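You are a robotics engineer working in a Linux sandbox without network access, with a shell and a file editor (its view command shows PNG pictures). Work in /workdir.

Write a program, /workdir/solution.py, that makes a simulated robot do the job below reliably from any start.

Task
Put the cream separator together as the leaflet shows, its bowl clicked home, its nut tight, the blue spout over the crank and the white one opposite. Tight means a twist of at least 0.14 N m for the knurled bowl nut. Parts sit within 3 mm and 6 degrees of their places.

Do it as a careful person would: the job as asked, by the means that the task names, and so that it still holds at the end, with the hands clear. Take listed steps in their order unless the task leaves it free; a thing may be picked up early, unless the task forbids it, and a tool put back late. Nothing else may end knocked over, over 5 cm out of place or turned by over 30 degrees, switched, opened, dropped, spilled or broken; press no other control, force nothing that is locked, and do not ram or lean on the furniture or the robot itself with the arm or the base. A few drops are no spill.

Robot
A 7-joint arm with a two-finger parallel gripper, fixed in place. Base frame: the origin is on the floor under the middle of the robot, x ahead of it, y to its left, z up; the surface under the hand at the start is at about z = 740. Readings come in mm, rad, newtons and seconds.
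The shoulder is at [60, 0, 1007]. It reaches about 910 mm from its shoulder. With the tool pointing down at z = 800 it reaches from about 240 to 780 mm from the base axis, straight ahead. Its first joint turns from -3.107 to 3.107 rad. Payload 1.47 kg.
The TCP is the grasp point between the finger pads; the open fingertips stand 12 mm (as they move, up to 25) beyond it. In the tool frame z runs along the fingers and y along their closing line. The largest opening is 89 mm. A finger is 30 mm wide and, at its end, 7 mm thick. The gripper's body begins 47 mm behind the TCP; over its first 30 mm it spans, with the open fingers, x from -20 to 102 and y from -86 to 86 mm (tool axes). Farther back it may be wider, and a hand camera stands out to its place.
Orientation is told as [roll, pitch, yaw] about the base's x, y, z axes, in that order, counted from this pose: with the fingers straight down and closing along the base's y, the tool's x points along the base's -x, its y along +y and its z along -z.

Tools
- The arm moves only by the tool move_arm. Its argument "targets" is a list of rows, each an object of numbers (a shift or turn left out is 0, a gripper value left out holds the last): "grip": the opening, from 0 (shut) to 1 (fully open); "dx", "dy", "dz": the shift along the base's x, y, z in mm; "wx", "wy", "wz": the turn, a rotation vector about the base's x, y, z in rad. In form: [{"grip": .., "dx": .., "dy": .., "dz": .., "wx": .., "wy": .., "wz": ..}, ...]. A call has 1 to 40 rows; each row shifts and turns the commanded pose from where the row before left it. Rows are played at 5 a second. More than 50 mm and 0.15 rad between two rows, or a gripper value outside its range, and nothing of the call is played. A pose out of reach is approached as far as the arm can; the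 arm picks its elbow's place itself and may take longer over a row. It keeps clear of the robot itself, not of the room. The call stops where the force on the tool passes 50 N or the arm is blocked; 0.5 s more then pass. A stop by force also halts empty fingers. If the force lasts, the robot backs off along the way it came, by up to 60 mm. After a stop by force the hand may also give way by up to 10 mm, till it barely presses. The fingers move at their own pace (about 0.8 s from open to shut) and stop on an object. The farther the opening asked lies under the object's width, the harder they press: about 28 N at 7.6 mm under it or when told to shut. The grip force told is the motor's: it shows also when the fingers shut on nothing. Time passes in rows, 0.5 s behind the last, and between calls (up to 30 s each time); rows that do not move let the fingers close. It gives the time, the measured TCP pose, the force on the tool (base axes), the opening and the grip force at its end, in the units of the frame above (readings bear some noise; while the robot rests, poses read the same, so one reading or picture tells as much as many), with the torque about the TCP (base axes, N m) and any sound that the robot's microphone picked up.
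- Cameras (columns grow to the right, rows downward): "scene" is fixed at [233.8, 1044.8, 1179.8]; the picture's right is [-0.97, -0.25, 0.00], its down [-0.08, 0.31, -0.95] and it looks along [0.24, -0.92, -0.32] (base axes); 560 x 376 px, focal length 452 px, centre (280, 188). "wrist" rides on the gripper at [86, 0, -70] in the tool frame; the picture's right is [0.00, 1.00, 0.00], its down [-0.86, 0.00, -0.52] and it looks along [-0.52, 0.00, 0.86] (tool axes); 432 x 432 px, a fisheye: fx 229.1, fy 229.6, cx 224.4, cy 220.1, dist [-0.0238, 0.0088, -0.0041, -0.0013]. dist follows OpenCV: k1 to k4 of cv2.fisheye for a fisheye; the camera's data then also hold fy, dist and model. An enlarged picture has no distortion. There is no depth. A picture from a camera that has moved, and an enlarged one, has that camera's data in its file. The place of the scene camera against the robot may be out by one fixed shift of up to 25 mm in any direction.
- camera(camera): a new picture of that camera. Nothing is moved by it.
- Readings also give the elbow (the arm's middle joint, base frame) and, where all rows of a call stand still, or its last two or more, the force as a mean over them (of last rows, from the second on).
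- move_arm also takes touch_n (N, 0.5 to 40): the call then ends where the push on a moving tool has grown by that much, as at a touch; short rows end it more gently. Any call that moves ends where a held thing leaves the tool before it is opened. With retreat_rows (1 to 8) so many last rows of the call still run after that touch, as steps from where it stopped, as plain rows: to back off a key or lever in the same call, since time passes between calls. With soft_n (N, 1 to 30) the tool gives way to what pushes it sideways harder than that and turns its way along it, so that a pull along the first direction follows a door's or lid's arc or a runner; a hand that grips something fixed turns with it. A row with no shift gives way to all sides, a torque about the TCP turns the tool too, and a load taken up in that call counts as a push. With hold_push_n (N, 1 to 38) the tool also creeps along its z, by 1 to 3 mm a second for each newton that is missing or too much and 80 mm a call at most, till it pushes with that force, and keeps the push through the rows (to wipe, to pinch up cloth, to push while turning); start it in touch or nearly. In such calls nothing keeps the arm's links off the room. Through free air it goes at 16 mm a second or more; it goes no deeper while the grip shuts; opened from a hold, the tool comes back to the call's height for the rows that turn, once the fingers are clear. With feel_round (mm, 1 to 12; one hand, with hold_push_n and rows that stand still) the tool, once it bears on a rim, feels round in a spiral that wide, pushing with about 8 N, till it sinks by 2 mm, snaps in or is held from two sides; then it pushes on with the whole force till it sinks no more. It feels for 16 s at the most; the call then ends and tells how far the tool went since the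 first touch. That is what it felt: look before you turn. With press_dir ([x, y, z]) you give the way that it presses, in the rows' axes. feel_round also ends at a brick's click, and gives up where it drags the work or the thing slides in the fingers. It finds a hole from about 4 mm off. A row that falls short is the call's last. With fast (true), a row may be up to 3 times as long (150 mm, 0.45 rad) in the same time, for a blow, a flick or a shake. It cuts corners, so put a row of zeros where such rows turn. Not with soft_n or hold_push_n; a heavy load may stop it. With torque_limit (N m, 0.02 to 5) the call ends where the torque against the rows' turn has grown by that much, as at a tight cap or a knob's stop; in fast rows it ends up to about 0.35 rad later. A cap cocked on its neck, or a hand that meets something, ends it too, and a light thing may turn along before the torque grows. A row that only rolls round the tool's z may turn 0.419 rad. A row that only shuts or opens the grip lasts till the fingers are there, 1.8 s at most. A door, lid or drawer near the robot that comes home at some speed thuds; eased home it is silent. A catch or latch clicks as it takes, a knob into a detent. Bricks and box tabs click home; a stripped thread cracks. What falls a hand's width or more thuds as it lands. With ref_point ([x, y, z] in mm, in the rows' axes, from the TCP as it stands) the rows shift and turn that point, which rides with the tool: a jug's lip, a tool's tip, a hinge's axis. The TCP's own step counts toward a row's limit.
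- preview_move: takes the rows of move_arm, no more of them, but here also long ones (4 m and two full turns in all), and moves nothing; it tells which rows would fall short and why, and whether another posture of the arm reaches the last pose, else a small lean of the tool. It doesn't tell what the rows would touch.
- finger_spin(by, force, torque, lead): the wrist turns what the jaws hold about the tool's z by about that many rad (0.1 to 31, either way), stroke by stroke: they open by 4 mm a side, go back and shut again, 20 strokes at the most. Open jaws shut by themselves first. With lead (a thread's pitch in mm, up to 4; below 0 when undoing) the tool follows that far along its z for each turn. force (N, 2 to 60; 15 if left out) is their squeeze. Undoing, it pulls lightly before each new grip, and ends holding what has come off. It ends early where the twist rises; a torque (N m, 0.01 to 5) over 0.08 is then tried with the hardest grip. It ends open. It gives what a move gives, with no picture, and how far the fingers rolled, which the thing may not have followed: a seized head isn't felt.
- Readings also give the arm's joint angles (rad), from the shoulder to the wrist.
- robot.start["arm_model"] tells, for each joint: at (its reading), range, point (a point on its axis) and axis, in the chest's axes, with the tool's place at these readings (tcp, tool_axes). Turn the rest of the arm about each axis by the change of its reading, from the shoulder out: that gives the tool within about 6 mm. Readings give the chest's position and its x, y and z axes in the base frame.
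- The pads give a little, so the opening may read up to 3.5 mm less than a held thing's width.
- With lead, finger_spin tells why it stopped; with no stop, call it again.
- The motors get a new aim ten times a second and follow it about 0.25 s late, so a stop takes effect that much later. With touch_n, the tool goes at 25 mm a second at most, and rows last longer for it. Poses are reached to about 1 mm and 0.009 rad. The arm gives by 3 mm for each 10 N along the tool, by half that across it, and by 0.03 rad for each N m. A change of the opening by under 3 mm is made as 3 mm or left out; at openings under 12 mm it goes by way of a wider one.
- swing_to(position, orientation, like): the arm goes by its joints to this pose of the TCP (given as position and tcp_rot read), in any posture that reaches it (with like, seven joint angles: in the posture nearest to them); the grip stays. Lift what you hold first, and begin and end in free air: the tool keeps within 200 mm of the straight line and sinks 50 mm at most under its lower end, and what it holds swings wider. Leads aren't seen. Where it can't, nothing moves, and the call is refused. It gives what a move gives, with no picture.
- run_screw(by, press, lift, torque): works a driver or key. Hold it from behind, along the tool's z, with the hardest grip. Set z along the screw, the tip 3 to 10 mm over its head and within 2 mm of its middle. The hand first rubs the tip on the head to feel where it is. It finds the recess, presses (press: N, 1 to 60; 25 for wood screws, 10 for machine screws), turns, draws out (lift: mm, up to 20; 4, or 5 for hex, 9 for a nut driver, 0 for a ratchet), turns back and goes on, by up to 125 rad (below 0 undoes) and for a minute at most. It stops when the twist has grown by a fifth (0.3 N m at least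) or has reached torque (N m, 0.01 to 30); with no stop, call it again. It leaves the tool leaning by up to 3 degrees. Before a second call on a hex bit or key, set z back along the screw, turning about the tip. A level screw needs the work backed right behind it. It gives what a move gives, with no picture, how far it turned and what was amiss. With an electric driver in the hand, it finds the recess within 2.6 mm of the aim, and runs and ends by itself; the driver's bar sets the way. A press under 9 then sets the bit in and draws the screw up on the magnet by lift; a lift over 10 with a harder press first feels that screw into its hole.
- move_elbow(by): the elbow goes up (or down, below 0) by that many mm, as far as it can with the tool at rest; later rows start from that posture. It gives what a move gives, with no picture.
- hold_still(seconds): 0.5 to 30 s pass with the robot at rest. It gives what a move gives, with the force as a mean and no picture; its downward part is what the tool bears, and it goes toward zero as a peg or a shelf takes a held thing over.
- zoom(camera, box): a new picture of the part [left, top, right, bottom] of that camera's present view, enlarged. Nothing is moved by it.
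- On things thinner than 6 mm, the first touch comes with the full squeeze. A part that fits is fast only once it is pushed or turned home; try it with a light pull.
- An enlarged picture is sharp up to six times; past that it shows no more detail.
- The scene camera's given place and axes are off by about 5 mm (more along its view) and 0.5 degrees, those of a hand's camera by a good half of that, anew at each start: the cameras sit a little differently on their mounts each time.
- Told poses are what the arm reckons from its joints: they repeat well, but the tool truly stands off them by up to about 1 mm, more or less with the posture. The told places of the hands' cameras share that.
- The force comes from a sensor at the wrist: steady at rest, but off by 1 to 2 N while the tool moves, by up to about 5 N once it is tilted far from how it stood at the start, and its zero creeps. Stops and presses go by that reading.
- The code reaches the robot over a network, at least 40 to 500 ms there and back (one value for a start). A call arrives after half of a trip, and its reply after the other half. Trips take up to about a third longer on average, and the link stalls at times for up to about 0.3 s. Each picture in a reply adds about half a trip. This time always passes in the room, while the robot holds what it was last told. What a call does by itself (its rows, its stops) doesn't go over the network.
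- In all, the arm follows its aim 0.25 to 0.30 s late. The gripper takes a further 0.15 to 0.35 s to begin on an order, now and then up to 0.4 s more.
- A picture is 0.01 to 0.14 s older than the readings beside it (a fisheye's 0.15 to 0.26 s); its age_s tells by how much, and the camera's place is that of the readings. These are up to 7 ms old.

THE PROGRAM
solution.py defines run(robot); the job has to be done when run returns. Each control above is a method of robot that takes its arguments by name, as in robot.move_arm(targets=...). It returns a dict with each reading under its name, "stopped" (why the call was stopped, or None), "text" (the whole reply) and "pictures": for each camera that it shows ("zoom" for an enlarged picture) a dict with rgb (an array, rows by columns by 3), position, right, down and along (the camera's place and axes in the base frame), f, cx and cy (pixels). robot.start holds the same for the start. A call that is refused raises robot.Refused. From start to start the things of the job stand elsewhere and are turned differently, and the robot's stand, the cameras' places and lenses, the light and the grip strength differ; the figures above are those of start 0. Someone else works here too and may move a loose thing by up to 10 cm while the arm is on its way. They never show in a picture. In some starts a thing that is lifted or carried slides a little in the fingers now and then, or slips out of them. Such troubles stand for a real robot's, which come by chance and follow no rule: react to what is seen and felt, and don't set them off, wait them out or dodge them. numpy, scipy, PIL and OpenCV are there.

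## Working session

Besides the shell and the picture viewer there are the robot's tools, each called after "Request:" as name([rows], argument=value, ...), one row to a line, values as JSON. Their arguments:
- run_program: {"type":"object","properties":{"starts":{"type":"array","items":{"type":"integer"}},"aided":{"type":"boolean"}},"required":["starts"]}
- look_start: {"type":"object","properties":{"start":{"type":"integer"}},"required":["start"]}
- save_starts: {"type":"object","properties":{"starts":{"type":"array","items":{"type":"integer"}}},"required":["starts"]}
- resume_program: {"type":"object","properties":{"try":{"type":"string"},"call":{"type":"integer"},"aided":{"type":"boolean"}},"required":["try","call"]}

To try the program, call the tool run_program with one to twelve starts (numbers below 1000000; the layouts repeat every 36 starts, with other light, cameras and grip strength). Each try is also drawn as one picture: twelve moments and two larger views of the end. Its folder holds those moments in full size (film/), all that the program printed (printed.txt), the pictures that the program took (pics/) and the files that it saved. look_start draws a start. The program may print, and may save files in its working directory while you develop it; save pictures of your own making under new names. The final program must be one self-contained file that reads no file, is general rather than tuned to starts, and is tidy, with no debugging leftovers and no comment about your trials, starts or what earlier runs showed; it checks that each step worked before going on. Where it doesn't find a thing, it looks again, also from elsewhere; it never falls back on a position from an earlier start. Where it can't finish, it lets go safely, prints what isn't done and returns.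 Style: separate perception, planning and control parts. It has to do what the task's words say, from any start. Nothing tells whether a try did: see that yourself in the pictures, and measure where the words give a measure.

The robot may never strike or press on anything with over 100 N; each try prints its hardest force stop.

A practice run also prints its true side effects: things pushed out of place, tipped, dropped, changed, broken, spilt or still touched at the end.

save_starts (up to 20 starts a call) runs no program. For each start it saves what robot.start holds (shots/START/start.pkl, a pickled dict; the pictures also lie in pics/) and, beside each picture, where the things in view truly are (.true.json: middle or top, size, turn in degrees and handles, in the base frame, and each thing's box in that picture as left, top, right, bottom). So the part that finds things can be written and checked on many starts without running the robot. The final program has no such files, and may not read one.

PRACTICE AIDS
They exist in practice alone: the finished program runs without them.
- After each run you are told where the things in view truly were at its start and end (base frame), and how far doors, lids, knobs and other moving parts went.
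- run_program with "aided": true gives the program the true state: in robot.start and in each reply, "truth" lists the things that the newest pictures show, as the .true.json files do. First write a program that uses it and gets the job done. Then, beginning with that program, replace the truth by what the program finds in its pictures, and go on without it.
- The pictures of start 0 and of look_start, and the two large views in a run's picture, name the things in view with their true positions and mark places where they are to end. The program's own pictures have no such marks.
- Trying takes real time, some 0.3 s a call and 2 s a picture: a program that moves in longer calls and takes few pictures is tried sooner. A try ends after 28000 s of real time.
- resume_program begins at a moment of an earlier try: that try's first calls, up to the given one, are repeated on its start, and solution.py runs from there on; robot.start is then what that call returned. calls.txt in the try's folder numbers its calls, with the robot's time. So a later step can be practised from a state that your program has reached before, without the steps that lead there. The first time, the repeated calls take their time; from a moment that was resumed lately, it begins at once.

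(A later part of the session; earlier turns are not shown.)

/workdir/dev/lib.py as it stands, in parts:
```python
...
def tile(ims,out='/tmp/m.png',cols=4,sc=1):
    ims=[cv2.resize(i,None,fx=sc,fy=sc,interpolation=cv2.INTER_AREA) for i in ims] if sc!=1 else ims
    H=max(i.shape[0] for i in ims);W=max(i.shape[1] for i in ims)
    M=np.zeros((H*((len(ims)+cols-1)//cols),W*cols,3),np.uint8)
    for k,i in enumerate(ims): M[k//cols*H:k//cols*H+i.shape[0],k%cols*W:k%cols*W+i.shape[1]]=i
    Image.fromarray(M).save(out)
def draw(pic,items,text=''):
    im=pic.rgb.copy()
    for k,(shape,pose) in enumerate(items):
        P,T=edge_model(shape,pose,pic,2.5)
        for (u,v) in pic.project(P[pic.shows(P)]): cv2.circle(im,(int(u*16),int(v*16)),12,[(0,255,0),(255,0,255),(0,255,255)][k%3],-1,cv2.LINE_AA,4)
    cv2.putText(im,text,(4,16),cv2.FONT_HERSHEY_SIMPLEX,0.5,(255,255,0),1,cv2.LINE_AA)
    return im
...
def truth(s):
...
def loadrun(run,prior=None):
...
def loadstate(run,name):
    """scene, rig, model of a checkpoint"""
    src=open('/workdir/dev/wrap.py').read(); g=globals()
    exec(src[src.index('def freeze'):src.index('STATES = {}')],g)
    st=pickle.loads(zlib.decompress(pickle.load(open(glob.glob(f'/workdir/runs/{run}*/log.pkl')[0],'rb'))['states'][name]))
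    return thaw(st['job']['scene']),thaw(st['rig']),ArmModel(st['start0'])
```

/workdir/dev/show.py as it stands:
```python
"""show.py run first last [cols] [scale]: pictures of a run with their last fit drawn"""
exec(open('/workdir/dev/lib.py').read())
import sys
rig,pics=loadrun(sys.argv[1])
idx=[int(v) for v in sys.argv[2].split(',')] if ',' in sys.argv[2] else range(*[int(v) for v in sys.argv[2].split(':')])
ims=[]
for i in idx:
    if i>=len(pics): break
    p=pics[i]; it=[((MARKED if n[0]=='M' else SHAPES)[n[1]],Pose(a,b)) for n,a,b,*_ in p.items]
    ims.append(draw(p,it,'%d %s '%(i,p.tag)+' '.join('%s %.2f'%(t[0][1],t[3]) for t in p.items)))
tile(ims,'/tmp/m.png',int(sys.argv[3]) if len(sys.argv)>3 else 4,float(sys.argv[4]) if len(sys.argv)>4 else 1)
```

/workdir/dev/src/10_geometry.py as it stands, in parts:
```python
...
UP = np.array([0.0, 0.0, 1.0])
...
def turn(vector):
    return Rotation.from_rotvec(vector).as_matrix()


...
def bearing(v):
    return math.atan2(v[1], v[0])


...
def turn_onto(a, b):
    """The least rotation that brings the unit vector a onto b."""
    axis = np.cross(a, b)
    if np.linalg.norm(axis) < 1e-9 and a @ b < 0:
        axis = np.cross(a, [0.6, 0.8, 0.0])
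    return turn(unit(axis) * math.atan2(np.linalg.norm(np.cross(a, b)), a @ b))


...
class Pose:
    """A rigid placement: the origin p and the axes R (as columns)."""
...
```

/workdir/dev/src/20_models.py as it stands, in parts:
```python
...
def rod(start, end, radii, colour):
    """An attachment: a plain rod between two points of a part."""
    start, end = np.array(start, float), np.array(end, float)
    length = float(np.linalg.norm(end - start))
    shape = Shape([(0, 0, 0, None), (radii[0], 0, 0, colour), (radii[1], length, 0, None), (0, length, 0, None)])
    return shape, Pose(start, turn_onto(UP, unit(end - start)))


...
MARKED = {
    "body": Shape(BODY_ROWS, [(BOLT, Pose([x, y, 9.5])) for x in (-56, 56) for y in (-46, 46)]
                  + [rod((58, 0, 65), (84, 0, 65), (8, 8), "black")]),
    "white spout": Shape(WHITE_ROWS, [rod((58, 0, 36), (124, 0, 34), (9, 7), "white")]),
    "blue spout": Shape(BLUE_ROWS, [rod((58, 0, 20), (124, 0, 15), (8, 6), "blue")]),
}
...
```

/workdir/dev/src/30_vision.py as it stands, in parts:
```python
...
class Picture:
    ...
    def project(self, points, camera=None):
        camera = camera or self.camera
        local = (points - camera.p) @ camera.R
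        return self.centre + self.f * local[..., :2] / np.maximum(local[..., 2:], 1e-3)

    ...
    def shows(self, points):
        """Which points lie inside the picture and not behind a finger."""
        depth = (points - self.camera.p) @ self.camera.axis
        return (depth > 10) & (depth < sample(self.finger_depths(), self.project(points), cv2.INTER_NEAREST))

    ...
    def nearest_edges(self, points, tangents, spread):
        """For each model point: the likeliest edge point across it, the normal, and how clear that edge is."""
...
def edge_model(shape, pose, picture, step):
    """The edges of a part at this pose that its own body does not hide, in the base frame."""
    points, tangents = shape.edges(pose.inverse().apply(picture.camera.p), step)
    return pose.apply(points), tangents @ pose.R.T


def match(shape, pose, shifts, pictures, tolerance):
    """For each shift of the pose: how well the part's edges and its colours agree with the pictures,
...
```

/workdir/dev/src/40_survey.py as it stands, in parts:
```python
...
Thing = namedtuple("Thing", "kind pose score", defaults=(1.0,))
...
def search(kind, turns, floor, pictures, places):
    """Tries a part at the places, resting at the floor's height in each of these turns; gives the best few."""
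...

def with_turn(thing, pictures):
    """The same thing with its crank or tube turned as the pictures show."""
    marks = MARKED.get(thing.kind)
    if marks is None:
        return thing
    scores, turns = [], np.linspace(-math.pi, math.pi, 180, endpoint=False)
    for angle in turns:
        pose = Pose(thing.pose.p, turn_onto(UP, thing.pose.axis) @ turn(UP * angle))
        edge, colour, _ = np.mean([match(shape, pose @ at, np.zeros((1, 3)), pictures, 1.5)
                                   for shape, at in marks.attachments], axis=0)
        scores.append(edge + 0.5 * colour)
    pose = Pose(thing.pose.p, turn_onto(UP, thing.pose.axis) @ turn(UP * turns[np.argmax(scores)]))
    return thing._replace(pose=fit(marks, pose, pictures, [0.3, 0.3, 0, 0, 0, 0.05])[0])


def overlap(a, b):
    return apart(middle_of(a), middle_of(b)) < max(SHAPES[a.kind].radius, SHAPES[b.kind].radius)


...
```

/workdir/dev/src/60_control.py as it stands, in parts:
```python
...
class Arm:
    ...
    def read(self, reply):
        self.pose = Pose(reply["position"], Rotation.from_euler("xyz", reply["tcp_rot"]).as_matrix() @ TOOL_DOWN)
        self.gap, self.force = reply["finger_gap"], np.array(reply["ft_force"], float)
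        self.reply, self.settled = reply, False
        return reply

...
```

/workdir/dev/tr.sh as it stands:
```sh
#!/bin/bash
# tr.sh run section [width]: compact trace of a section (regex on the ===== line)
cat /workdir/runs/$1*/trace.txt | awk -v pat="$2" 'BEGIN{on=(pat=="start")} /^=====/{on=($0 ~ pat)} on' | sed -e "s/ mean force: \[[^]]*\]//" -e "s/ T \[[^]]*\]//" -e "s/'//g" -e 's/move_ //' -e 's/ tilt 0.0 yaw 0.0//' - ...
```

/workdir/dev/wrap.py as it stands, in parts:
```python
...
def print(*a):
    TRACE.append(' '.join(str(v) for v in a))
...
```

Request:
run_program(starts=[5,1,7,8,9])

```text
start 5: the program ran to its end; ended at 979 s after 608 calls; force stops 0; side effects: none; picture: runs/041_start5/film.png
truly, at the start (base frame, mm): bowl ring middle [430.0, 257.0, 753.0], turned -121.0 degrees; disc carrier middle [587.0, 193.0, 768.0], turned -30.0 degrees; separator disc middle [561.0, 535.0, 771.0], turned -89.0 degrees; separator disc middle [562.0, 465.0, 771.0], turned -89.0 degrees; separator disc middle [564.0, 395.0, 771.0], turned -89.0 degrees; separator disc middle [565.0, 325.0, 771.0], turned -89.0 degrees; separator disc middle [645.0, 536.0, 771.0], turned -89.0 degrees; separator disc middle [646.0, 466.0, 771.0], turned -89.0 degrees; separator disc middle [648.0, 396.0, 771.0], turned -89.0 degrees; top disc middle [649.0, 326.0, 777.0], turned -89.0 degrees; bowl hood middle [403.0, 453.0, 768.0], turned 71.0 degrees; skim milk spout middle [437.0, -147.0, 764.0], turned -137.0 degrees; cream spout middle [381.0, -366.0, 756.0], turned -3.0 degrees; float chamber middle [676.0, 4.0, 763.0], turned -166.0 degrees; milk float middle [851.0, 298.0, 750.0], turned 30.0 degrees; milk tank middle [659.0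, -427.0, 784.0], turned 91.0 degrees
truly, at the end (base frame, mm): skim milk spout middle [529.0, 86.0, 892.0], turned -89.0 degrees; cream spout middle [529.0, 15.0, 922.0], turned -91.0 degrees; float chamber middle [530.0, 49.0, 955.0], turned -118.0 degrees; milk tank middle [529.0, 49.0, 1015.0], turned 104.0 degrees; tap plug middle [529.0, 50.0, 1035.0], turned -107.0 degrees
! OFF plug [0.12 0.15 4.51] tilt 1.2 yaw 0.0 share 0.82
! done

start 1: the program ran to its end; ended at 1029 s after 631 calls; force stops 0; side effects: none; picture: runs/041_start1/film.png
truly, at the start (base frame, mm): bowl ring middle [406.0, 219.0, 753.0], turned -81.0 degrees; disc carrier middle [453.0, 99.0, 770.0], turned -27.0 degrees; separator disc middle [501.0, 384.0, 771.0], turned -89.0 degrees; separator disc middle [502.0, 314.0, 771.0], turned -89.0 degrees; separator disc middle [502.0, 244.0, 771.0], turned -89.0 degrees; separator disc middle [503.0, 174.0, 771.0], turned -89.0 degrees; separator disc middle [585.0, 385.0, 771.0], turned -89.0 degrees; separator disc middle [586.0, 315.0, 771.0], turned -89.0 degrees; separator disc middle [586.0, 245.0, 771.0], turned -89.0 degrees; top disc middle [587.0, 175.0, 777.0], turned -89.0 degrees; bowl hood middle [395.0, 425.0, 768.0], turned -11.0 degrees; skim milk spout middle [339.0, -234.0, 764.0], turned 63.0 degrees; cream spout middle [409.0, -509.0, 756.0], turned -19.0 degrees; float chamber middle [533.0, -286.0, 763.0], turned 42.0 degrees; milk float middle [771.0, 209.0, 750.0], turned 112.0 degrees; milk tank middle [627.0, -521.0, 784.0], turned 164.0 degrees
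truly, at the end (base frame, mm): skim milk spout middle [534.0, -16.0, 892.0], turned -94.0 degrees; cream spout middle [531.0, -84.0, 922.0], turned -90.0 degrees; float chamber middle [530.0, -51.0, 955.0], turned 66.0 degrees; milk tank middle [530.0, -50.0, 1015.0], turned -116.0 degrees; tap plug middle [530.0, -50.0, 1035.0], turned -107.0 degrees
! SLID white spout d [ 1.12 -2.32 -0.89] w [ 0.29 -0.6  -2.45] share 0.76 world [ 357.46 -203.42  800.69] tilt 0.7 yaw -111.1
! SLID plug d [ 4.01 -0.24 -0.3 ] w [ 0.54  2.34 -0.  ] share 0.80 world [588.7  106.31 813.6 ] tilt 0.5 yaw 0.1
! OFF plug [0.12 0.86 3.83] tilt 0.7 yaw 0.0 share 0.86
! done

start 7: the program ran to its end; ended at 956 s after 569 calls; force stops 0; side effects: none; picture: runs/041_start7/film.png
truly, at the start (base frame, mm): bowl ring middle [368.0, 366.0, 753.0], turned -63.0 degrees; disc carrier middle [671.0, 393.0, 762.0], turned 111.0 degrees; separator disc middle [503.0, 545.0, 771.0], turned -90.0 degrees; separator disc middle [503.0, 475.0, 771.0], turned -90.0 degrees; separator disc middle [503.0, 405.0, 771.0], turned -90.0 degrees; separator disc middle [503.0, 335.0, 771.0], turned -90.0 degrees; separator disc middle [587.0, 545.0, 771.0], turned -90.0 degrees; separator disc middle [587.0, 475.0, 771.0], turned -90.0 degrees; separator disc middle [587.0, 405.0, 771.0], turned -90.0 degrees; top disc middle [587.0, 335.0, 777.0], turned -90.0 degrees; bowl hood middle [410.0, 525.0, 768.0], turned 3.0 degrees; skim milk spout middle [425.0, 80.0, 764.0], turned 138.0 degrees; cream spout middle [490.0, -412.0, 756.0], turned 174.0 degrees; float chamber middle [487.0, -176.0, 763.0], turned 167.0 degrees; milk float middle [689.0, 244.0, 750.0], turned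 -167.0 degrees; milk tank middle [791.0, -336.0, 784.0], turned 54.0 degrees
truly, at the end (base frame, mm): skim milk spout middle [531.0, 135.0, 892.0], turned -91.0 degrees; cream spout middle [530.0, 66.0, 922.0], turned -90.0 degrees; float chamber middle [530.0, 100.0, 955.0], turned -158.0 degrees; milk tank middle [530.0, 100.0, 1015.0], turned 149.0 degrees; tap plug middle [530.0, 100.0, 1035.0], turned -90.0 degrees; separator crank middle [530.0, 8.0, 774.0], turned to 0.0 degrees (shut 0.0, open 360.0)
truly, parts that move: separator crank turns from 0 (shut) to 360 (open) degrees: 0 at the start, 0 to 0 on the way, 0 at the end
! SLID plug d [ 4.01 -0.22 -0.2 ] w [-0.06  2.4  -0.  ] share 0.80 world [587.09 266.32 813.2 ] tilt 0.4 yaw 0.1
! done

start 8: the program ran to its end; ended at 1180 s after 634 calls; force stops 0; side effects: none; picture: runs/041_start8/film.png
truly, at the start (base frame, mm): bowl ring middle [346.0, 328.0, 753.0], turned -86.0 degrees; disc carrier middle [362.0, 27.0, 762.0], turned -60.0 degrees; separator disc middle [500.0, 463.0, 771.0], turned -91.0 degrees; separator disc middle [499.0, 393.0, 771.0], turned -91.0 degrees; separator disc middle [497.0, 324.0, 771.0], turned -91.0 degrees; separator disc middle [495.0, 254.0, 771.0], turned -91.0 degrees; separator disc middle [584.0, 461.0, 771.0], turned -91.0 degrees; separator disc middle [583.0, 391.0, 771.0], turned -91.0 degrees; separator disc middle [581.0, 321.0, 771.0], turned -91.0 degrees; top disc middle [579.0, 252.0, 777.0], turned -91.0 degrees; bowl hood middle [387.0, 574.0, 768.0], turned 32.0 degrees; skim milk spout middle [419.0, -160.0, 764.0], turned 11.0 degrees; cream spout middle [376.0, -358.0, 756.0], turned 83.0 degrees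; float chamber middle [628.0, -162.0, 763.0], turned 5.0 degrees; milk float middle [728.0, 289.0, 750.0], turned -43.0 degrees; milk tank middle [554.0, -404.0, 784.0], turned -8.0 degrees
truly, at the end (base frame, mm): skim milk spout middle [530.0, 85.0, 892.0], turned -89.0 degrees; cream spout middle [530.0, 15.0, 922.0], turned -90.0 degrees; float chamber middle [530.0, 50.0, 955.0], turned 28.0 degrees; milk tank middle [530.0, 50.0, 1015.0], turned 38.0 degrees; tap plug middle [529.0, 50.0, 1035.0], turned -119.0 degrees; separator crank middle [530.0, -42.0, 774.0], turned to 0.0 degrees (shut 0.0, open 360.0)
truly, parts that move: separator crank turns from 0 (shut) to 360 (open) degrees: 0 at the start, 0 to 0 on the way, 0 at the end
! LOST base [355.9 176.2 960.9] ['set_on', 'lower_onto', 'bring_over', 'travel', 'move', 'check_hold'] call 48
! SLID ring d [-0.45 -0.58 -0.4 ] w [ 3.    0.19 -0.03] share 0.94 world [331.05 328.6  809.92] tilt 14.0 yaw 0.2
! SLID white spout d [-2.36 -2.19  0.64] w [ 1.07 -0.1   5.73] share 0.76 world [ 454.89 -152.29  800.7 ] tilt 0.7 yaw -173.3
! LOST blue spout [ 323.6 -367.5 1030.9] ['set_on', 'lower_onto', 'bring_over', 'travel', 'move', 'check_hold'] call 482
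! LOST plug [577.97 181.57 752.  ] ['set_on', 'pick_up', 'reach_round'] call 592
! SLID plug d [ 7.64 -0.19  5.56] w [ 0.03  4.15 -0.  ] share 0.80 world [579.05 182.49 814.8 ] tilt 0.8 yaw 0.1
! OFF plug [ 0.13 -0.34  3.83] tilt 1.5 yaw 0.0 share 0.79
! done

start 9: the program ran to its end; ended at 1374 s after 691 calls; force stops 0; side effects: none; picture: runs/041_start9/film.png
truly, at the start (base frame, mm): bowl ring middle [363.0, 318.0, 753.0], turned -115.0 degrees; disc carrier middle [706.0, 464.0, 762.0], turned 91.0 degrees; separator disc middle [534.0, 541.0, 771.0], turned -102.0 degrees; separator disc middle [519.0, 473.0, 771.0], turned -102.0 degrees; separator disc middle [505.0, 404.0, 771.0], turned -102.0 degrees; separator disc middle [490.0, 336.0, 771.0], turned -102.0 degrees; separator disc middle [616.0, 524.0, 771.0], turned -102.0 degrees; separator disc middle [601.0, 456.0, 771.0], turned -102.0 degrees; separator disc middle [587.0, 387.0, 771.0], turned -102.0 degrees; top disc middle [572.0, 319.0, 777.0], turned -102.0 degrees; bowl hood middle [335.0, 484.0, 768.0], turned -93.0 degrees; skim milk spout middle [419.0, -110.0, 764.0], turned -77.0 degrees; cream spout middle [433.0, -393.0, 756.0], turned 56.0 degrees; float chamber middle [595.0, -125.0, 763.0], turned -21.0 degrees; milk float middle [724.0, 367.0, 750.0], turned -171.0 degrees; milk tank middle [689.0, -372.0, 784.0], turned -94.0 degrees
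truly, at the end (base frame, mm): skim milk spout middle [525.0, 135.0, 892.0], turned -83.0 degrees; cream spout middle [523.0, 66.0, 922.0], turned -103.0 degrees; float chamber middle [530.0, 100.0, 955.0], turned 4.0 degrees; milk tank middle [530.0, 100.0, 1015.0], turned -23.0 degrees; tap plug middle [530.0, 100.0, 1035.0], turned -131.0 degrees; separator crank middle [530.0, 8.0, 774.0], turned to 0.0 degrees (shut 0.0, open 360.0)
truly, parts that move: separator crank turns from 0 (shut) to 360 (open) degrees: 0 at the start, 0 to 0 on the way, 0 at the end
! LOST carrier [705.99 464.64 740.  ] ['set_on', 'pick_up', 'reach_round', 'see'] call 123
! LOST nut [ 396.   524.8 1012.1] ['set_on', 'lower_onto', 'bring_over', 'travel', 'move', 'check_hold'] call 436
! SLID white spout d [0.06 0.51 0.56] w [-0.74  0.11  5.72] share 0.77 world [530.75  99.91 962.79] tilt 0.5 yaw 84.4
! SLID blue spout d [0.86 1.42 0.03] w [-0.19  0.02 -5.73] share 0.89 world [ 415.69 -421.87  799.54] tilt 0.2 yaw 62.2
! SLID blue spout d [-0.01  0.12  0.31] w [-0.36 -0.05 -5.73] share 0.84 world [529.79 100.59 962.85] tilt 0.5 yaw -84.2
! OFF float [-5.17 -1.06  0.28] tilt 0.1 yaw -0.0 share 0.94
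! OFF float [-4.98 -1.06 -0.13] tilt 0.1 yaw 0.0 share 0.87
! LOST plug [558.   250.88 752.  ] ['set_on', 'pick_up', 'reach_round'] call 640
! LOST plug [554.39 247.08 755.31] ['set_on', 'pick_up', 'reach_round'] call 654
! SLID plug d [ 3.11 -0.15 -2.06] w [-0.31  1.    0.01] share 0.86 world [559.25 251.49 815.8 ] tilt 0.9 yaw 0.1
! OFF plug [-0.47  1.28  3.64] tilt 0.7 yaw 0.0 share 0.84
! done
```

```bash
cd /workdir; dev/tr.sh 041_start9 'spout' 170 | grep -vE "^ #[0-9]+ (swing|hold)" | sed -e 's/ F \[[^]]*\]//' | cut -c1-150
```

```text
===== 13 white spout
GRASP white spout heading 0.63 (out -0.37) tip 0.00 side -1
 #480 {d: [0.0, 0.0, 0.0], g: 13.0} t990 [459.0, -187.0, 1006.3] gap 13.3 0.1
 #481 {d: [0.0, 0.0, -139.4]} t992 [458.6, -187.2, 867.0] gap 13.3 0.0 
p130 SEE white spout [ 427.31 -143.32  740.  ] tilt 0.0 yaw 101.4 moved [ 0.2  -0.25  0.  ] share 0.88
 #483 {d: [0.2, -0.3, -43.0]} t995 [459.3, -186.9, 824.3] gap 13.3 0.1 
 #484 {touch_n: 4, d: [0.0, 0.0, -20.9]} t997 [459.5, -187.2, 803.4] gap 13.3 0.0 
p131 SEE white spout [ 427.41 -143.24  741.49] tilt 0.5 yaw 101.3 moved [0.1  0.08 1.49] share 0.79
 #486 {d: [0.0, 0.0, 0.0], g: 0.0} t1000 [459.3, -187.1, 803.1] gap 5.9 27.7
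 #487 {touch_n: 15, d: [0.0, 0.0, 25.0]} t1002 [459.2, -187.6, 827.9] gap 5.9 27.9 
 #488 {d: [0.0, 0.0, 35.0]} t1003 [459.4, -187.6, 863.7] gap 5.9 27.3 
p132 HELD white spout d [0.13 1.41 0.31] w [-0.47 -0.04  0.12] share 0.80 world [ 428.91 -144.71  801.35] tilt 0.5 yaw 101.3
 #490 {d: [0.0, 0.0, 182.9]} t1008 [458.7, -186.9, 1045.7] gap 5.9 27.2 
 #492 {d: [0.0, 0.0, -20.0]} t1011 [551.9, 51.7, 1025.6] gap 5.9 27.4 
p133 ! SLID white spout d [0.06 0.51 0.56] w [-0.74  0.11  5.72] share 0.77 world [530.75  99.91 962.79] tilt 0.5 yaw 84.4
 #494 {d: [4.2, 2.3, 0.2]} t1014 [555.8, 54.8, 1025.7] gap 5.9 26.9 
p134 HELD white spout d [-0.02  0.05  0.09] w [-0.06 -0.   -0.  ] share 0.76 world [529.55 100.56 963.22] tilt 0.2 yaw 89.9
 #496 {touch_n: 3, d: [0.0, 0.0, -80.4]} t1019 [556.4, 54.3, 945.5] gap 5.9 27.7 
p135 HELD white spout d [-0.06  0.12  0.07] w [-0.14 -0.08  0.  ] share 0.73 world [530.06 100.57 883.05] tilt 0.3 yaw 89.9
 #498 {touch_n: 3, d: [0.0, 0.0, -17.6]} t1024 [556.6, 54.1, 931.2] gap 5.9 27.7 TOUCH
 #499 {d: [0.0, 0.0, 0.0], g: 10.9} t1025 [556.3, 54.5, 931.3] gap 10.7 0.1
 #500 {d: [0.7, -0.7, 58.9]} t1027 [556.5, 53.7, 989.9] gap 10.7 0.0 
p136 ON white spout [ 0.81  0.62 -0.11] tilt 0.1 yaw 0.1 share 0.79
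== checkpoint 13 call 502
===== 14 blue spout
GRASP blue spout heading 0.13 (out -0.87) tip 0.00 side -1
 #503 {d: [0.0, 0.0, 18.7]} t1031 [556.7, 53.5, 1009.1] gap 10.7 0.0 
 #505 {d: [0.0, 0.0, 0.0], g: 13.0} t1035 [422.0, -474.6, 1008.2] gap 14.1 0.0
 #506 {d: [0.0, 0.0, -155.5]} t1037 [422.6, -475.2, 852.7] gap 14.1 0.1 
p137 SEE blue spout [ 414.74 -420.99  740.  ] tilt 0.0 yaw 55.9 moved [ 0.06 -0.29  0.  ] share 0.89
 #508 {d: [0.1, -0.3, -43.0]} t1039 [422.0, -475.1, 809.9] gap 14.1 0.2 
 #509 {touch_n: 4, d: [0.0, 0.0, -24.2]} t1041 [421.9, -474.9, 785.5] gap 14.1 0.1 
p138 SEE blue spout [ 414.6  -420.88  740.  ] tilt 0.0 yaw 56.4 moved [-0.14  0.11  0.  ] share 0.88
 #511 {d: [0.0, 0.0, 0.0], g: 0.0} t1044 [421.9, -475.0, 785.8] gap 5.9 27.5
 #512 {touch_n: 15, d: [0.0, 0.0, 25.0]} t1046 [421.9, -475.4, 810.8] gap 5.9 27.0 
 #513 {d: [0.0, 0.0, 35.0]} t1047 [421.5, -474.8, 846.0] gap 5.9 27.5 
p139 ! SLID blue spout d [0.86 1.42 0.03] w [-0.19  0.02 -5.73] share 0.89 world [ 415.69 -421.87  799.54] tilt 0.2 yaw 62.2
 #515 {d: [0.0, 0.0, 183.9]} t1052 [421.6, -475.0, 1029.5] gap 5.9 27.5 
 #517 {d: [0.0, 0.0, -20.0]} t1058 [500.0, 144.6, 1009.2] gap 5.9 27.4 
p140 ! SLID blue spout d [-0.01  0.12  0.31] w [-0.36 -0.05 -5.73] share 0.84 world [529.79 100.59 962.85] tilt 0.5 yaw -84.2
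 #519 {d: [4.8, 3.0, 0.1]} t1061 [504.9, 147.9, 1009.7] gap 5.9 27.4 
p141 HELD blue spout d [ 0.01  0.05 -0.01] w [-0.05  0.03  0.  ] share 0.84 world [530.48 101.12 963.63] tilt 0.2 yaw -89.8
 #521 {touch_n: 3, d: [0.0, 0.0, -42.7]} t1065 [504.6, 147.9, 966.5] gap 5.9 27.9 
p142 HELD blue spout d [-0.02  0.01  0.06] w [-0.03 -0.02  0.  ] share 0.82 world [529.92 101.11 921.  ] tilt 0.2 yaw -89.8
 #523 {d: [0.4, -0.6, -0.0]} t1067 [506.0, 146.9, 967.1] gap 5.9 27.6 
p143 HELD blue spout d [0.   0.01 0.02] w [-0.   -0.01 -0.  ] share 0.84 world [531.39 100.18 921.48] tilt 0.4 yaw -90.3
 #525 {d: [-1.1, 0.1, -0.3]} t1069 [504.4, 147.7, 966.5] gap 5.9 27.3 
p144 HELD blue spout d [-0.04 -0.    0.03] w [-0.05 -0.04  0.  ] share 0.83 world [529.53 100.63 920.78] tilt 0.1 yaw -90.4
 #527 {d: [0.4, -0.4, 0.2]} t1072 [504.8, 146.4, 966.6] gap 5.9 27.6 
 #528 {touch_n: 3, d: [0.0, 0.0, -17.1]} t1074 [504.5, 146.9, 951.9] gap 5.9 27.5 TOUCH
 #529 {d: [0.0, 0.0, 0.0], g: 10.9} t1076 [504.5, 146.9, 951.9] gap 10.7 0.2
 #530 {d: [-0.3, 0.5, 62.2]} t1078 [503.8, 146.4, 1014.0] gap 10.7 0.2 
p145 ON blue spout [ 0.37 -0.34  0.04] tilt 0.0 yaw -1.4 share 0.76
== checkpoint 14 call 532
```

```bash
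cd /workdir; python3 dev/show.py 041_start9 130,132,133,136,137,139,141,145 4 0.85
```

```text
(no output)
```

View /tmp/m.png

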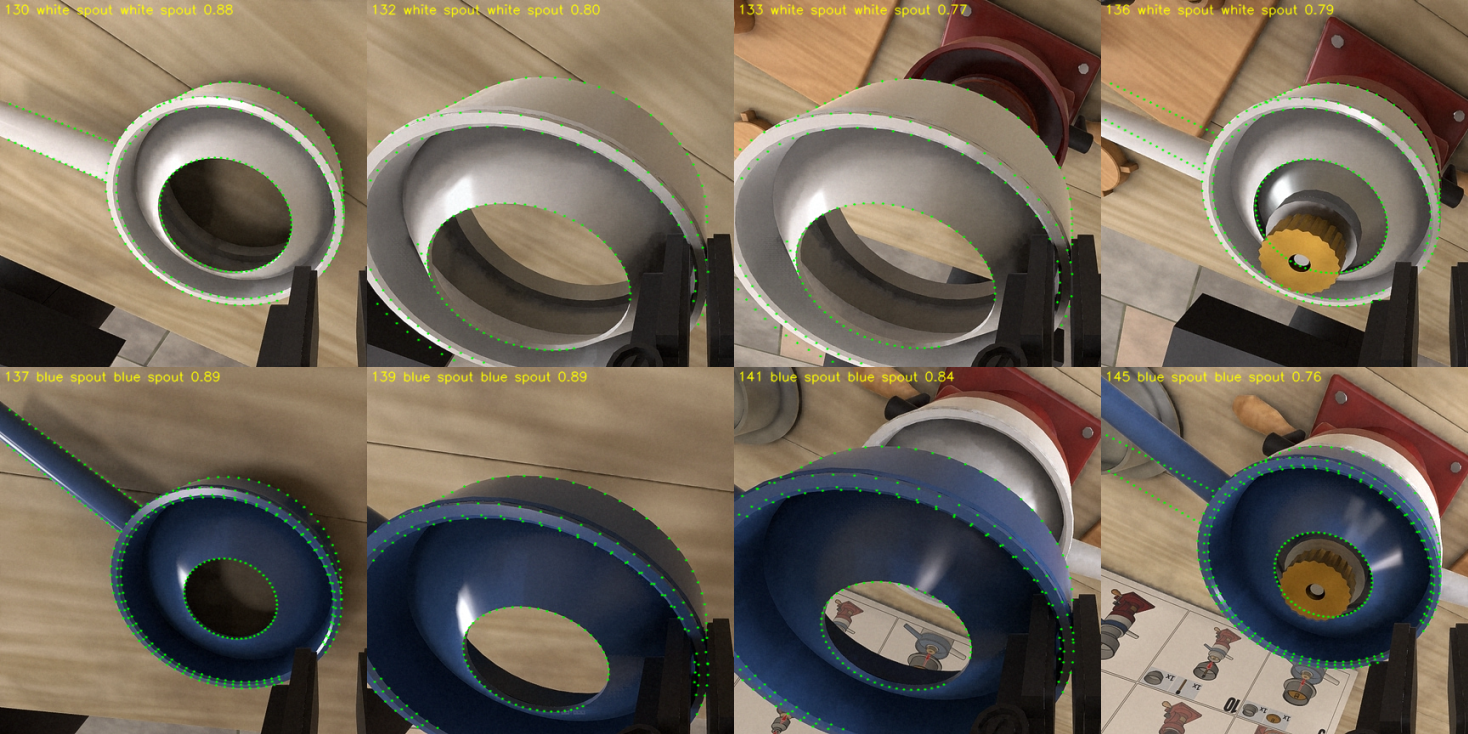

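```bash
cd /workdir; python3 - <<'E'
p='dev/src/40_survey.py'; s=open(p).read()
a=s.index('def with_turn'); b=s.index('def overlap')
s=s[:a]+'''def find_turn(thing, pictures):
    """The thing with its crank or tube turned as the pictures show, and how clearly they show it."""
    marks, upright = MARKED[thing.kind], Pose(thing.pose.p, turn_onto(UP, thing.pose.axis))

    def clearness(angle, tolerance):
        pose = upright @ Pose([0, 0, 0], turn(UP * angle))
        edge, colour, _ = np.mean([match(shape, pose @ at, np.zeros((1, 3)), pictures, tolerance)
                                   for shape, at in marks.attachments], axis=0)
        return float(edge[0] + 0.5 * colour[0])

    rough = max(np.radians(np.arange(0, 360, 2)), key=lambda angle: clearness(angle, 1.5))
    angle = max(rough + np.radians(np.arange(-2, 2.1, 0.25)), key=lambda angle: clearness(angle, 1.0))
    return thing._replace(pose=upright @ Pose([0, 0, 0], turn(UP * angle))), clearness(rough, 1.5)


def with_turn(thing, pictures):
    return find_turn(thing, pictures)[0] if thing.kind in MARKED else thing


'''+s[b:]
open(p,'w').write(s)
E
cat > /tmp/t.py <<'E'
exec(open('/workdir/dev/lib.py').read())
import sys,re
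for run in sys.argv[1:]:
    rig,pics=loadrun(run); tr=open(f'/workdir/runs/{run}/trace.txt').read().split('\n')
    for a,b in zip(tr,tr[1:]):
        m=re.search(r'picture (\d+)$',a)
        if not m or not re.match('(SEE|ON|! OFF) .* spout',b): continue
        p=pics[int(m[1])]; it=p.items[0]; th=Thing(it[0][1],Pose(it[1],it[2])); t=time.time()
        r,c=find_turn(th,[p]); print(run[4:],m[1],b[:9],'old %.1f new %.1f clear %.2f  %.1fs'%(math.degrees(bearing(th.pose.R[:,0])),math.degrees(bearing(r.pose.R[:,0])),c,time.time()-t))
    for k in ('white spout','blue spout','body'):
        sc,_,_=loadstate(run,'ready'); th=[t for t in sc.loose+[sc.body] if t.kind==k][0]; r,c=find_turn(th,pics[:11])
        r2,c2=find_turn(th,pics[11:17]) if k=='body' else (r,0)
        print('  overview',k,'old %.1f new %.1f clear %.2f | %.1f %.2f'%(math.degrees(bearing(th.pose.R[:,0])),math.degrees(bearing(r.pose.R[:,0])),c,math.degrees(bearing(r2.pose.R[:,0])),c2))
E
python3 /tmp/t.py 041_start9 041_start1 041_start8 > /tmp/a.txt & python3 /tmp/t.py 041_start5 041_start7 040_start4 040_start6 > /tmp/b.txt; wait; cat /tmp/a.txt /tmp/b.txt
```

```text
start9 130 SEE white old 101.4 new 101.5 clear 1.14  0.1s
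start9 131 SEE white old 101.3 new 61.8 clear 0.36  0.1s
start9 136 ON white  old 90.0 new 97.0 clear 1.12  0.1s
start9 137 SEE blue  old 55.9 new 56.0 clear 1.08  0.1s
start9 138 SEE blue  old 56.4 new 38.2 clear 0.41  0.1s
start9 145 ON blue s old -91.5 new -102.7 clear 1.08  0.1s
  overview white spout old 102.6 new 102.8 clear 1.16 | 102.8 0.00
  overview blue spout old 56.1 new 56.0 clear 1.09 | 56.0 0.00
  overview body old -90.1 new -90.0 clear 0.48 | -90.0 0.38
start1 120 SEE white old -114.8 new -115.0 clear 1.27  0.1s
start1 121 SEE white old -113.6 new -106.0 clear 0.36  0.1s
start1 127 ON white  old 88.0 new 88.0 clear 1.39  0.1s
start1 128 SEE blue  old -18.7 new -18.8 clear 0.96  0.1s
start1 129 SEE blue  old -18.5 new -20.5 clear 0.44  0.1s
start1 133 ON blue s old -89.7 new -89.7 clear 1.18  0.1s
  overview white spout old -116.0 new -116.2 clear 1.15 | -116.2 0.00
  overview blue spout old -18.8 new -18.8 clear 1.00 | -18.8 0.00
  overview body old -89.8 new -90.0 clear 0.39 | -89.5 0.34
start8 124 SEE white old -167.7 new -167.8 clear 1.05  0.1s
start8 125 SEE white old -167.7 new 10.8 clear 0.32  0.1s
start8 130 ON white  old 89.8 new 93.3 clear 1.26  0.1s
start8 131 SEE blue  old 82.6 new 82.8 clear 1.22  0.1s
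start8 132 SEE blue  old 82.6 new 82.5 clear 1.19  0.1s
start8 136 SEE blue  old 81.7 new 81.8 clear 1.29  0.1s
start8 137 SEE blue  old 81.8 new 81.5 clear 1.29  0.1s
start8 142 ON blue s old -90.4 new -90.2 clear 1.04  0.1s
  overview white spout old -169.0 new -169.5 clear 1.11 | -169.5 0.00
  overview blue spout old 82.4 new 82.2 clear 1.09 | 82.2 0.00
  overview body old -90.4 new -90.3 clear 0.64 | -90.0 0.41
start5 121 SEE white old 41.8 new 42.0 clear 1.24  0.1s
start5 122 SEE white old 40.8 new 18.5 clear 0.43  0.1s
start5 128 ON white  old 90.2 new 90.2 clear 1.24  0.1s
start5 129 SEE blue  old -3.0 new -3.0 clear 1.00  0.1s
start5 130 SEE blue  old -2.6 new -6.0 clear 0.52  0.1s
start5 136 ON blue s old -90.9 new -91.0 clear 1.09  0.1s
  overview white spout old 43.1 new 43.2 clear 1.24 | 43.2 0.00
  overview blue spout old -3.3 new -3.5 clear 1.01 | -3.5 0.00
  overview body old -90.5 new -90.8 clear 0.61 | -89.8 0.47
start7 112 SEE white old -42.0 new -42.2 clear 1.30  0.1s
start7 113 SEE white old -42.2 new -42.2 clear 1.33  0.1s
start7 119 ON white  old 88.8 new 93.3 clear 0.98  0.1s
start7 120 SEE blue  old 173.9 new 174.0 clear 1.08  0.1s
start7 121 SEE blue  old 174.0 new 177.5 clear 0.72  0.1s
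start7 125 ON blue s old -89.9 new -90.0 clear 1.24  0.1s
  overview white spout old -41.7 new -42.0 clear 1.02 | -42.0 0.00
  overview blue spout old 174.0 new 173.7 clear 1.01 | 173.7 0.00
  overview body old -90.0 new -89.8 clear 0.49 | -89.8 0.37
start4 119 SEE white old -66.5 new -66.8 clear 1.23  0.1s
start4 120 SEE white old -66.5 new -66.5 clear 1.26  0.1s
start4 127 ON white  old 89.6 new 89.5 clear 1.31  0.1s
start4 128 SEE blue  old -8.6 new -8.5 clear 1.12  0.1s
start4 129 SEE blue  old -8.6 new -8.8 clear 1.05  0.1s
start4 136 ON blue s old -90.1 new -90.3 clear 1.06  0.1s
  overview white spout old -67.1 new -67.0 clear 1.17 | -67.0 0.00
  overview blue spout old -9.6 new -9.8 clear 1.00 | -9.8 0.00
  overview body old -90.3 new -90.3 clear 0.53 | -89.5 0.40
start6 125 SEE white old -7.9 new -7.8 clear 1.28  0.1s
start6 126 SEE white old -7.8 new -7.8 clear 1.28  0.1s
start6 132 ON white  old 89.8 new 90.0 clear 1.39  0.1s
start6 133 SEE blue  old 51.3 new 51.3 clear 0.94  0.1s
start6 134 SEE blue  old 51.3 new 33.2 clear 0.36  0.1s
start6 140 ON blue s old -90.0 new -89.8 clear 1.10  0.1s
  overview white spout old -8.2 new -8.0 clear 1.18 | -8.0 0.00
  overview blue spout old 51.4 new 51.3 clear 1.02 | 51.3 0.00
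  overview body old -90.0 new -90.0 clear 0.52 | -89.8 0.47
```

```bash
cd /workdir; cat > /tmp/t.py <<'E'
exec(open('/workdir/dev/lib.py').read())
ims=[]
for run,idx in (('041_start7',(119,125)),('041_start8',(130,142)),('041_start1',(127,133))):
    rig,pics=loadrun(run); it=pics[idx[0]].items[0]; th=Thing(it[0][1],Pose(it[1],it[2]))
    for i in idx:
        r,c=find_turn(th,[pics[i]]); ims.append(draw(pics[i],[(MARKED[th.kind],r.pose)],'%s %.1f %.2f'%(run,math.degrees(bearing(r.pose.R[:,0])),c)))
tile(ims[::2]+ims[1::2],cols=3)
E
python3 /tmp/t.py
```

```text
(no output)
```

View /tmp/m.png

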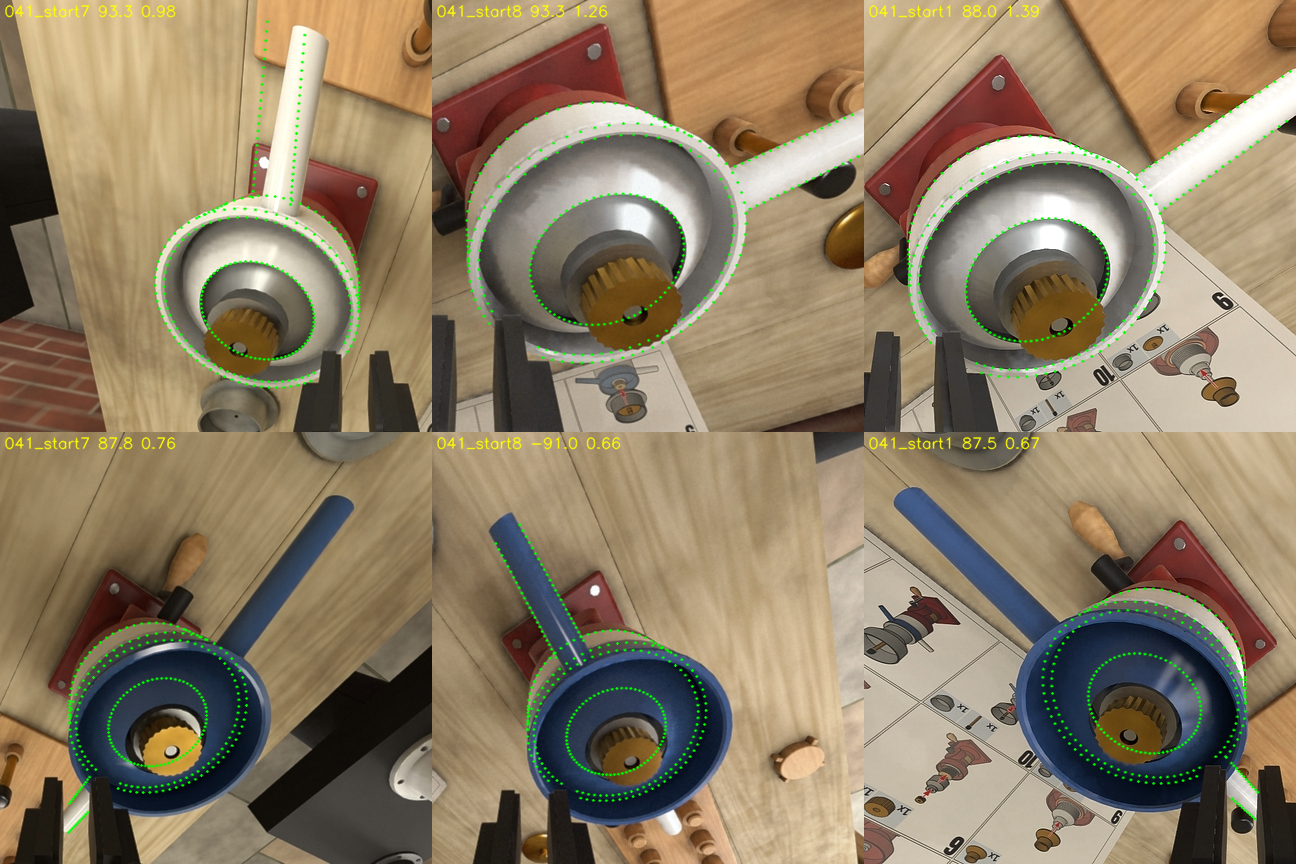

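```bash
cd /workdir; cat > /tmp/t.py <<'E'
exec(open('/workdir/dev/lib.py').read())
import re
from scipy.optimize import minimize
D={'white spout':[],'blue spout':[]}
for run in '041_start9 041_start1 041_start8 041_start5 041_start7 040_start4 040_start6'.split():
    rig,pics=loadrun(run); tr=open(f'/workdir/runs/{run}/trace.txt').read().split('\n'); T=truth(int(run[9:])); done=set()
    for a,b in zip(tr,tr[1:]):
        m=re.search(r'picture (\d+)$',a)
        if not m or not re.match('SEE .* spout',b): continue
        p=pics[int(m[1])]; it=p.items[0]; k=it[0][1]
        if k in done: continue
        done.add(k); yaw=math.radians([t['yaw'] for n,c,t in T if n==k][0])+(math.pi if k[0]=='w' else 0)
        D[k].append((p,Pose(it[1],turn(UP*yaw))))
for k,x0,col in (('white spout',[36,34,9,7],'white'),('blue spout',[20,15,8,6],'blue')):
    def res(x,spread,obs=None):
        sh,at=rod((62,0,x[0]),(120,0,x[1]),x[2:4],col); out=[]; O=[]
        for i,(p,pose) in enumerate(D[k]):
            pose=pose@Pose([0,0,0],turn(UP*x[4+i]*0.01))@at
            P,Tn=edge_model(sh,pose,p,1.5); s=p.shows(P); P,Tn=P[s],Tn[s]
            f,n,w=p.nearest_edges(P,Tn,spread); r=((p.project(P)-f)*n).sum(1); out.append(np.mean(w*np.exp(-0.5*(r/spread)**2)))
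        return np.array(out)
    best=None
    for dz in (-4,0,4):
        x=np.r_[x0,np.zeros(len(D[k]))].astype(float); x[:2]+=dz
        for sp in (4,2,1.3):
            x=minimize(lambda x:-res(x,sp).mean()+0.01*np.mean((x[4:]/0.6)**2),x,method='Powell',options=dict(xtol=0.05,ftol=1e-3,maxfev=500)).x
        print(k,x[:4],x[4:]*0.573,res(x,1.3),res(np.r_[x0,np.zeros(7)],1.3).mean())
E
python3 /tmp/t.py
```

```text
white spout [33.35 28.75  9.24  7.58] [-0.09  0.61 -0.26  0.31  0.44  0.41 -0.06] [0.88 0.92 0.94 0.92 0.99 0.96 0.92] 0.4908180639615695
white spout [33.32 28.7   9.22  7.63] [-0.07  0.59 -0.28  0.33  0.44  0.43 -0.08] [0.87 0.92 0.94 0.92 0.99 0.96 0.93] 0.4908180639615695
white spout [33.45 28.78  9.16  7.63] [-0.11  0.64 -0.22  0.3   0.42  0.43 -0.07] [0.88 0.92 0.95 0.94 0.98 0.95 0.92] 0.4908180639615695
blue spout [20.42 15.11  7.33  6.04] [-0.29  0.32 -0.38  0.06  0.23  0.45  0.11] [0.9  0.98 0.96 0.99 0.87 0.81 0.96] 0.6596559444130575
blue spout [20.66 15.39  7.43  6.12] [-0.25  0.22 -0.34 -0.04 -0.04  0.46  0.01] [0.92 0.96 0.97 0.97 0.89 0.84 0.9 ] 0.6596559444130575
blue spout [20.42 15.21  7.34  6.03] [-0.31  0.3  -0.37  0.03  0.16  0.45  0.09] [0.9  0.98 0.96 0.98 0.87 0.81 0.96] 0.6596559444130575
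```

```bash
cd /workdir; dev/tr.sh 041_start9 'float' 170 | grep -vE "^ #[0-9]+ (swing|hold)" | cut -c1-150 | sed -n 4,34p;  dev/tr.sh 041_start9 'plug' 170 | grep -E "SEE|LOST|SURV|TOUCH|SLID|HELD"; dev/tr.sh 041_start8 'plug' 170 | grep -E "SEE|LOST|SURV|TOUCH|SLID|HELD"
```

```text
 #562 {d: [120.3, 66.7, -49.4]} t1132 [722.8, 367.7, 992.7] F [-0.6, 0.4, -0.4] gap 28.9 0.0 
 #563 {d: [0.0, 0.0, -148.2]} t1134 [722.7, 367.6, 843.7] F [-0.4, 0.3, -0.6] gap 28.9 0.1 
p154 SEE float [723.78 367.68 740.  ] moved [-0.22 -0.32  0.  ] share 0.90
 #565 {d: [-0.2, -0.3, -43.0]} t1137 [722.4, 367.5, 801.1] F [-0.3, 0.2, 0.0] gap 28.9 0.1 
 #566 {touch_n: 4, d: [0.0, 0.0, -23.2]} t1139 [722.9, 367.3, 778.0] F [-0.6, 0.1, -0.3] gap 28.9 0.1 
p155 SEE float [723.7  367.85 740.  ] moved [-0.08  0.17  0.  ] share 0.89
 #568 {d: [0.0, 0.0, 0.0], g: 0.0} t1142 [722.9, 367.3, 778.3] F [-0.7, 0.3, 0.0] gap 12.9 28.0
 #569 {touch_n: 15, d: [0.0, 0.0, 25.0]} t1144 [722.2, 366.8, 803.1] F [-0.5, 0.1, -1.0] gap 12.9 27.4 
 #570 {d: [0.0, 0.0, 35.0]} t1146 [721.9, 366.3, 837.0] F [-0.5, 0.2, -0.4] gap 12.9 28.2 
p156 HELD float d [-0.12 -0.09 -0.47] w [ 0.48 -0.   -0.56] share 0.84 world [723.11 367.25 798.97] tilt 0.4 yaw 0.8
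 #572 {d: [0.0, 0.0, 160.5]} t1149 [721.4, 367.0, 996.2] F [-0.7, 0.4, -0.7] gap 12.9 28.0 
 #573 {d: [-120.0, -66.5, 53.5]} t1152 [603.0, 301.0, 1051.8] F [-0.6, 0.1, -0.6] gap 12.9 27.9 
 #575 {d: [0.0, 0.0, -20.0]} t1155 [529.8, 100.7, 1031.3] F [-0.4, 0.2, -0.7] gap 12.9 27.8 
 #576 {touch_n: 3, d: [0.0, 0.0, -8.0]} t1157 [529.7, 100.6, 1024.0] F [-0.5, 0.2, -0.6] gap 12.9 27.9 
p157 HELD float d [-0.05 -0.04  0.04] w [-0.01  0.08 -0.  ] share 0.86 world [530.71 100.8  986.1 ] tilt 0.1 yaw -16.0
 #578 {d: [-0.4, -0.3, -0.1]} t1159 [528.8, 100.2, 1023.9] F [-0.6, 0.3, -0.5] gap 12.9 28.3 
p158 HELD float d [ 0.01  0.03 -0.02] w [-0.08  0.01 -0.03] share 0.85 world [529.95 100.38 985.71] tilt 0.2 yaw -16.0
 #580 {touch_n: 3, d: [0.0, 0.0, -21.7]} t1162 [529.1, 100.1, 1001.9] F [-0.8, 0.1, -0.2] gap 12.9 27.5 
 #581 {touch_n: 3, d: [0.0, 0.0, -12.0]} t1164 [529.3, 100.4, 992.9] F [-0.5, 0.1, 2.5] gap 12.9 28.4 
 #582 {d: [0.0, 0.0, 0.0], g: 24.2} t1166 [530.0, 100.3, 992.6] F [0.3, 0.9, 3.7] gap 24.8 0.0
 #583 {d: [-0.3, 0.4, 61.2]} t1168 [528.5, 100.9, 1051.3] F [-0.6, -0.2, -0.4] gap 24.4 0.0 
p159 ! OFF float [-5.17 -1.06  0.28] tilt 0.1 yaw -0.0 share 0.94
 #586 {d: [0.0, 0.0, 0.0], g: 88.8} t1174 [530.1, 100.2, 1053.8] F [-0.5, 0.4, -0.1] gap 88.8 0.1
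p160  #588 swing {} t1178 [530.3, 100.1, 1053.8] F [-0.3, 0.3, -0.4] gap 88.8 0.1 
p161 ! OFF float [-4.98 -1.06 -0.13] tilt 0.1 yaw 0.0 share 0.87
GRASP float heading -1.28 (out 0.22) tip 0.00 side 0
 #591 {d: [0.0, 0.0, 0.0], g: 29.0} t1188 [528.9, 105.6, 1055.6] F [-0.4, 0.0, -0.4] gap 29.2 0.0
p162 SEE float [529.35 105.56 954.57] tilt 0.1 yaw -90.1 moved [0.19 0.13 0.  ] share 0.91
 #593 {d: [0.2, 0.1, -43.0]} t1191 [529.1, 105.7, 1013.2] F [0.0, 0.1, 0.0] gap 29.2 0.0 
 #594 {touch_n: 4, d: [0.0, -0.0, -23.2]} t1193 [529.3, 105.6, 989.8] F [-0.3, 0.1, -0.3] gap 29.2 0.1 
p163 SEE float [529.31 105.55 954.57] tilt 0.1 yaw -90.1 moved [-0.04 -0.01  0.  ] share 0.86
p172 SEE plug [558.   250.88 752.  ] moved [ 0.   -0.12  0.  ] share 0.68
p173 SEE plug [552.64 245.24 753.65] tilt 5.4 yaw -0.1 moved [-5.36 -5.64  1.65] share 0.67
! LOST plug [558.   250.88 752.  ] [set_on, pick_up, reach_round] call 640
p175 SURVEY {} -> 
p176 SEE plug [554.39 247.08 755.31] tilt 4.1 yaw -0.0 moved [1.75 1.84 1.66] share 0.70
p177 SEE plug [556.41 249.43 765.7 ] tilt 4.8 yaw -0.1 moved [ 2.02  2.34 10.38] share 0.64
! LOST plug [554.39 247.08 755.31] [set_on, pick_up, reach_round] call 654
p179 SURVEY {} -> 
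p180 SEE plug [557.11 249.65 754.42] tilt 1.6 yaw -0.0 moved [  0.7    0.22 -11.28] share 0.80
p181 SEE plug [556.8  249.6  753.86] tilt 1.8 yaw -0.0 moved [-0.31 -0.05 -0.56] share 0.73
p182 ! SLID plug d [ 3.11 -0.15 -2.06] w [-0.31  1.    0.01] share 0.86 world [559.25 251.49 815.8 ] tilt 0.9 yaw 0.1
p183 HELD plug d [-0.66 -0.05  1.59] w [-0.14  0.38 -0.  ] share 0.77 world [ 530.21  100.39 1071.88] tilt 0.3 yaw -28.6
p184 HELD plug d [-0.06  0.04  0.29] w [ 0.08  0.07 -0.  ] share 0.80 world [ 530.25  100.16 1009.49] tilt 0.4 yaw -28.6
 #681 {touch_n: 3, d: [0.0, 0.0, -12.0]} t1355 [530.1, 100.4, 1094.8] F [-0.6, 0.6, -0.5] gap 21.8 27.6 TOUCH
p161 SEE plug [577.97 181.57 752.  ] moved [ 0.97 -0.43  0.  ] share 0.77
p162 SEE plug [581.57 184.48 752.9 ] tilt 2.5 yaw -0.1 moved [3.59 2.91 0.9 ] share 0.71
! LOST plug [577.97 181.57 752.  ] [set_on, pick_up, reach_round] call 592
p164 SURVEY {} -> 
p165 SEE plug [577.3  181.2  753.87] tilt 1.1 yaw -0.0 moved [-4.27 -3.28  0.97] share 0.81
p166 SEE plug [573.5  178.48 761.63] tilt 5.0 yaw -0.1 moved [-3.8  -2.72  7.76] share 0.60
p167 ! SLID plug d [ 7.64 -0.19  5.56] w [ 0.03  4.15 -0.  ] share 0.80 world [579.05 182.49 814.8 ] tilt 0.8 yaw 0.1
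p168 HELD plug d [-0.03  0.09  0.36] w [-0.16  0.21  0.03] share 0.68 world [ 530.06   49.51 1074.22] tilt 0.2 yaw -27.6
p169 HELD plug d [-0.17 -0.06  0.51] w [ 0.06  0.09 -0.01] share 0.79 world [ 529.15   49.92 1010.22] tilt 0.2 yaw -27.6
p170 HELD plug d [-0.05 -0.03  0.32] w [ 0.1   0.2  -0.02] share 0.80 world [ 530.63   49.34 1009.57] tilt 0.3 yaw -27.6
p171 HELD plug d [-0.11 -0.    0.3 ] w [ 0.01  0.08 -0.  ] share 0.82 world [ 529.91   50.52 1010.12] tilt 0.4 yaw -27.7
 #624 {touch_n: 3, d: [0.0, 0.0, -12.0]} t1163 [527.6, 48.7, 1095.9] F [0.5, 0.0, -0.3] gap 21.7 28.0 TOUCH
```

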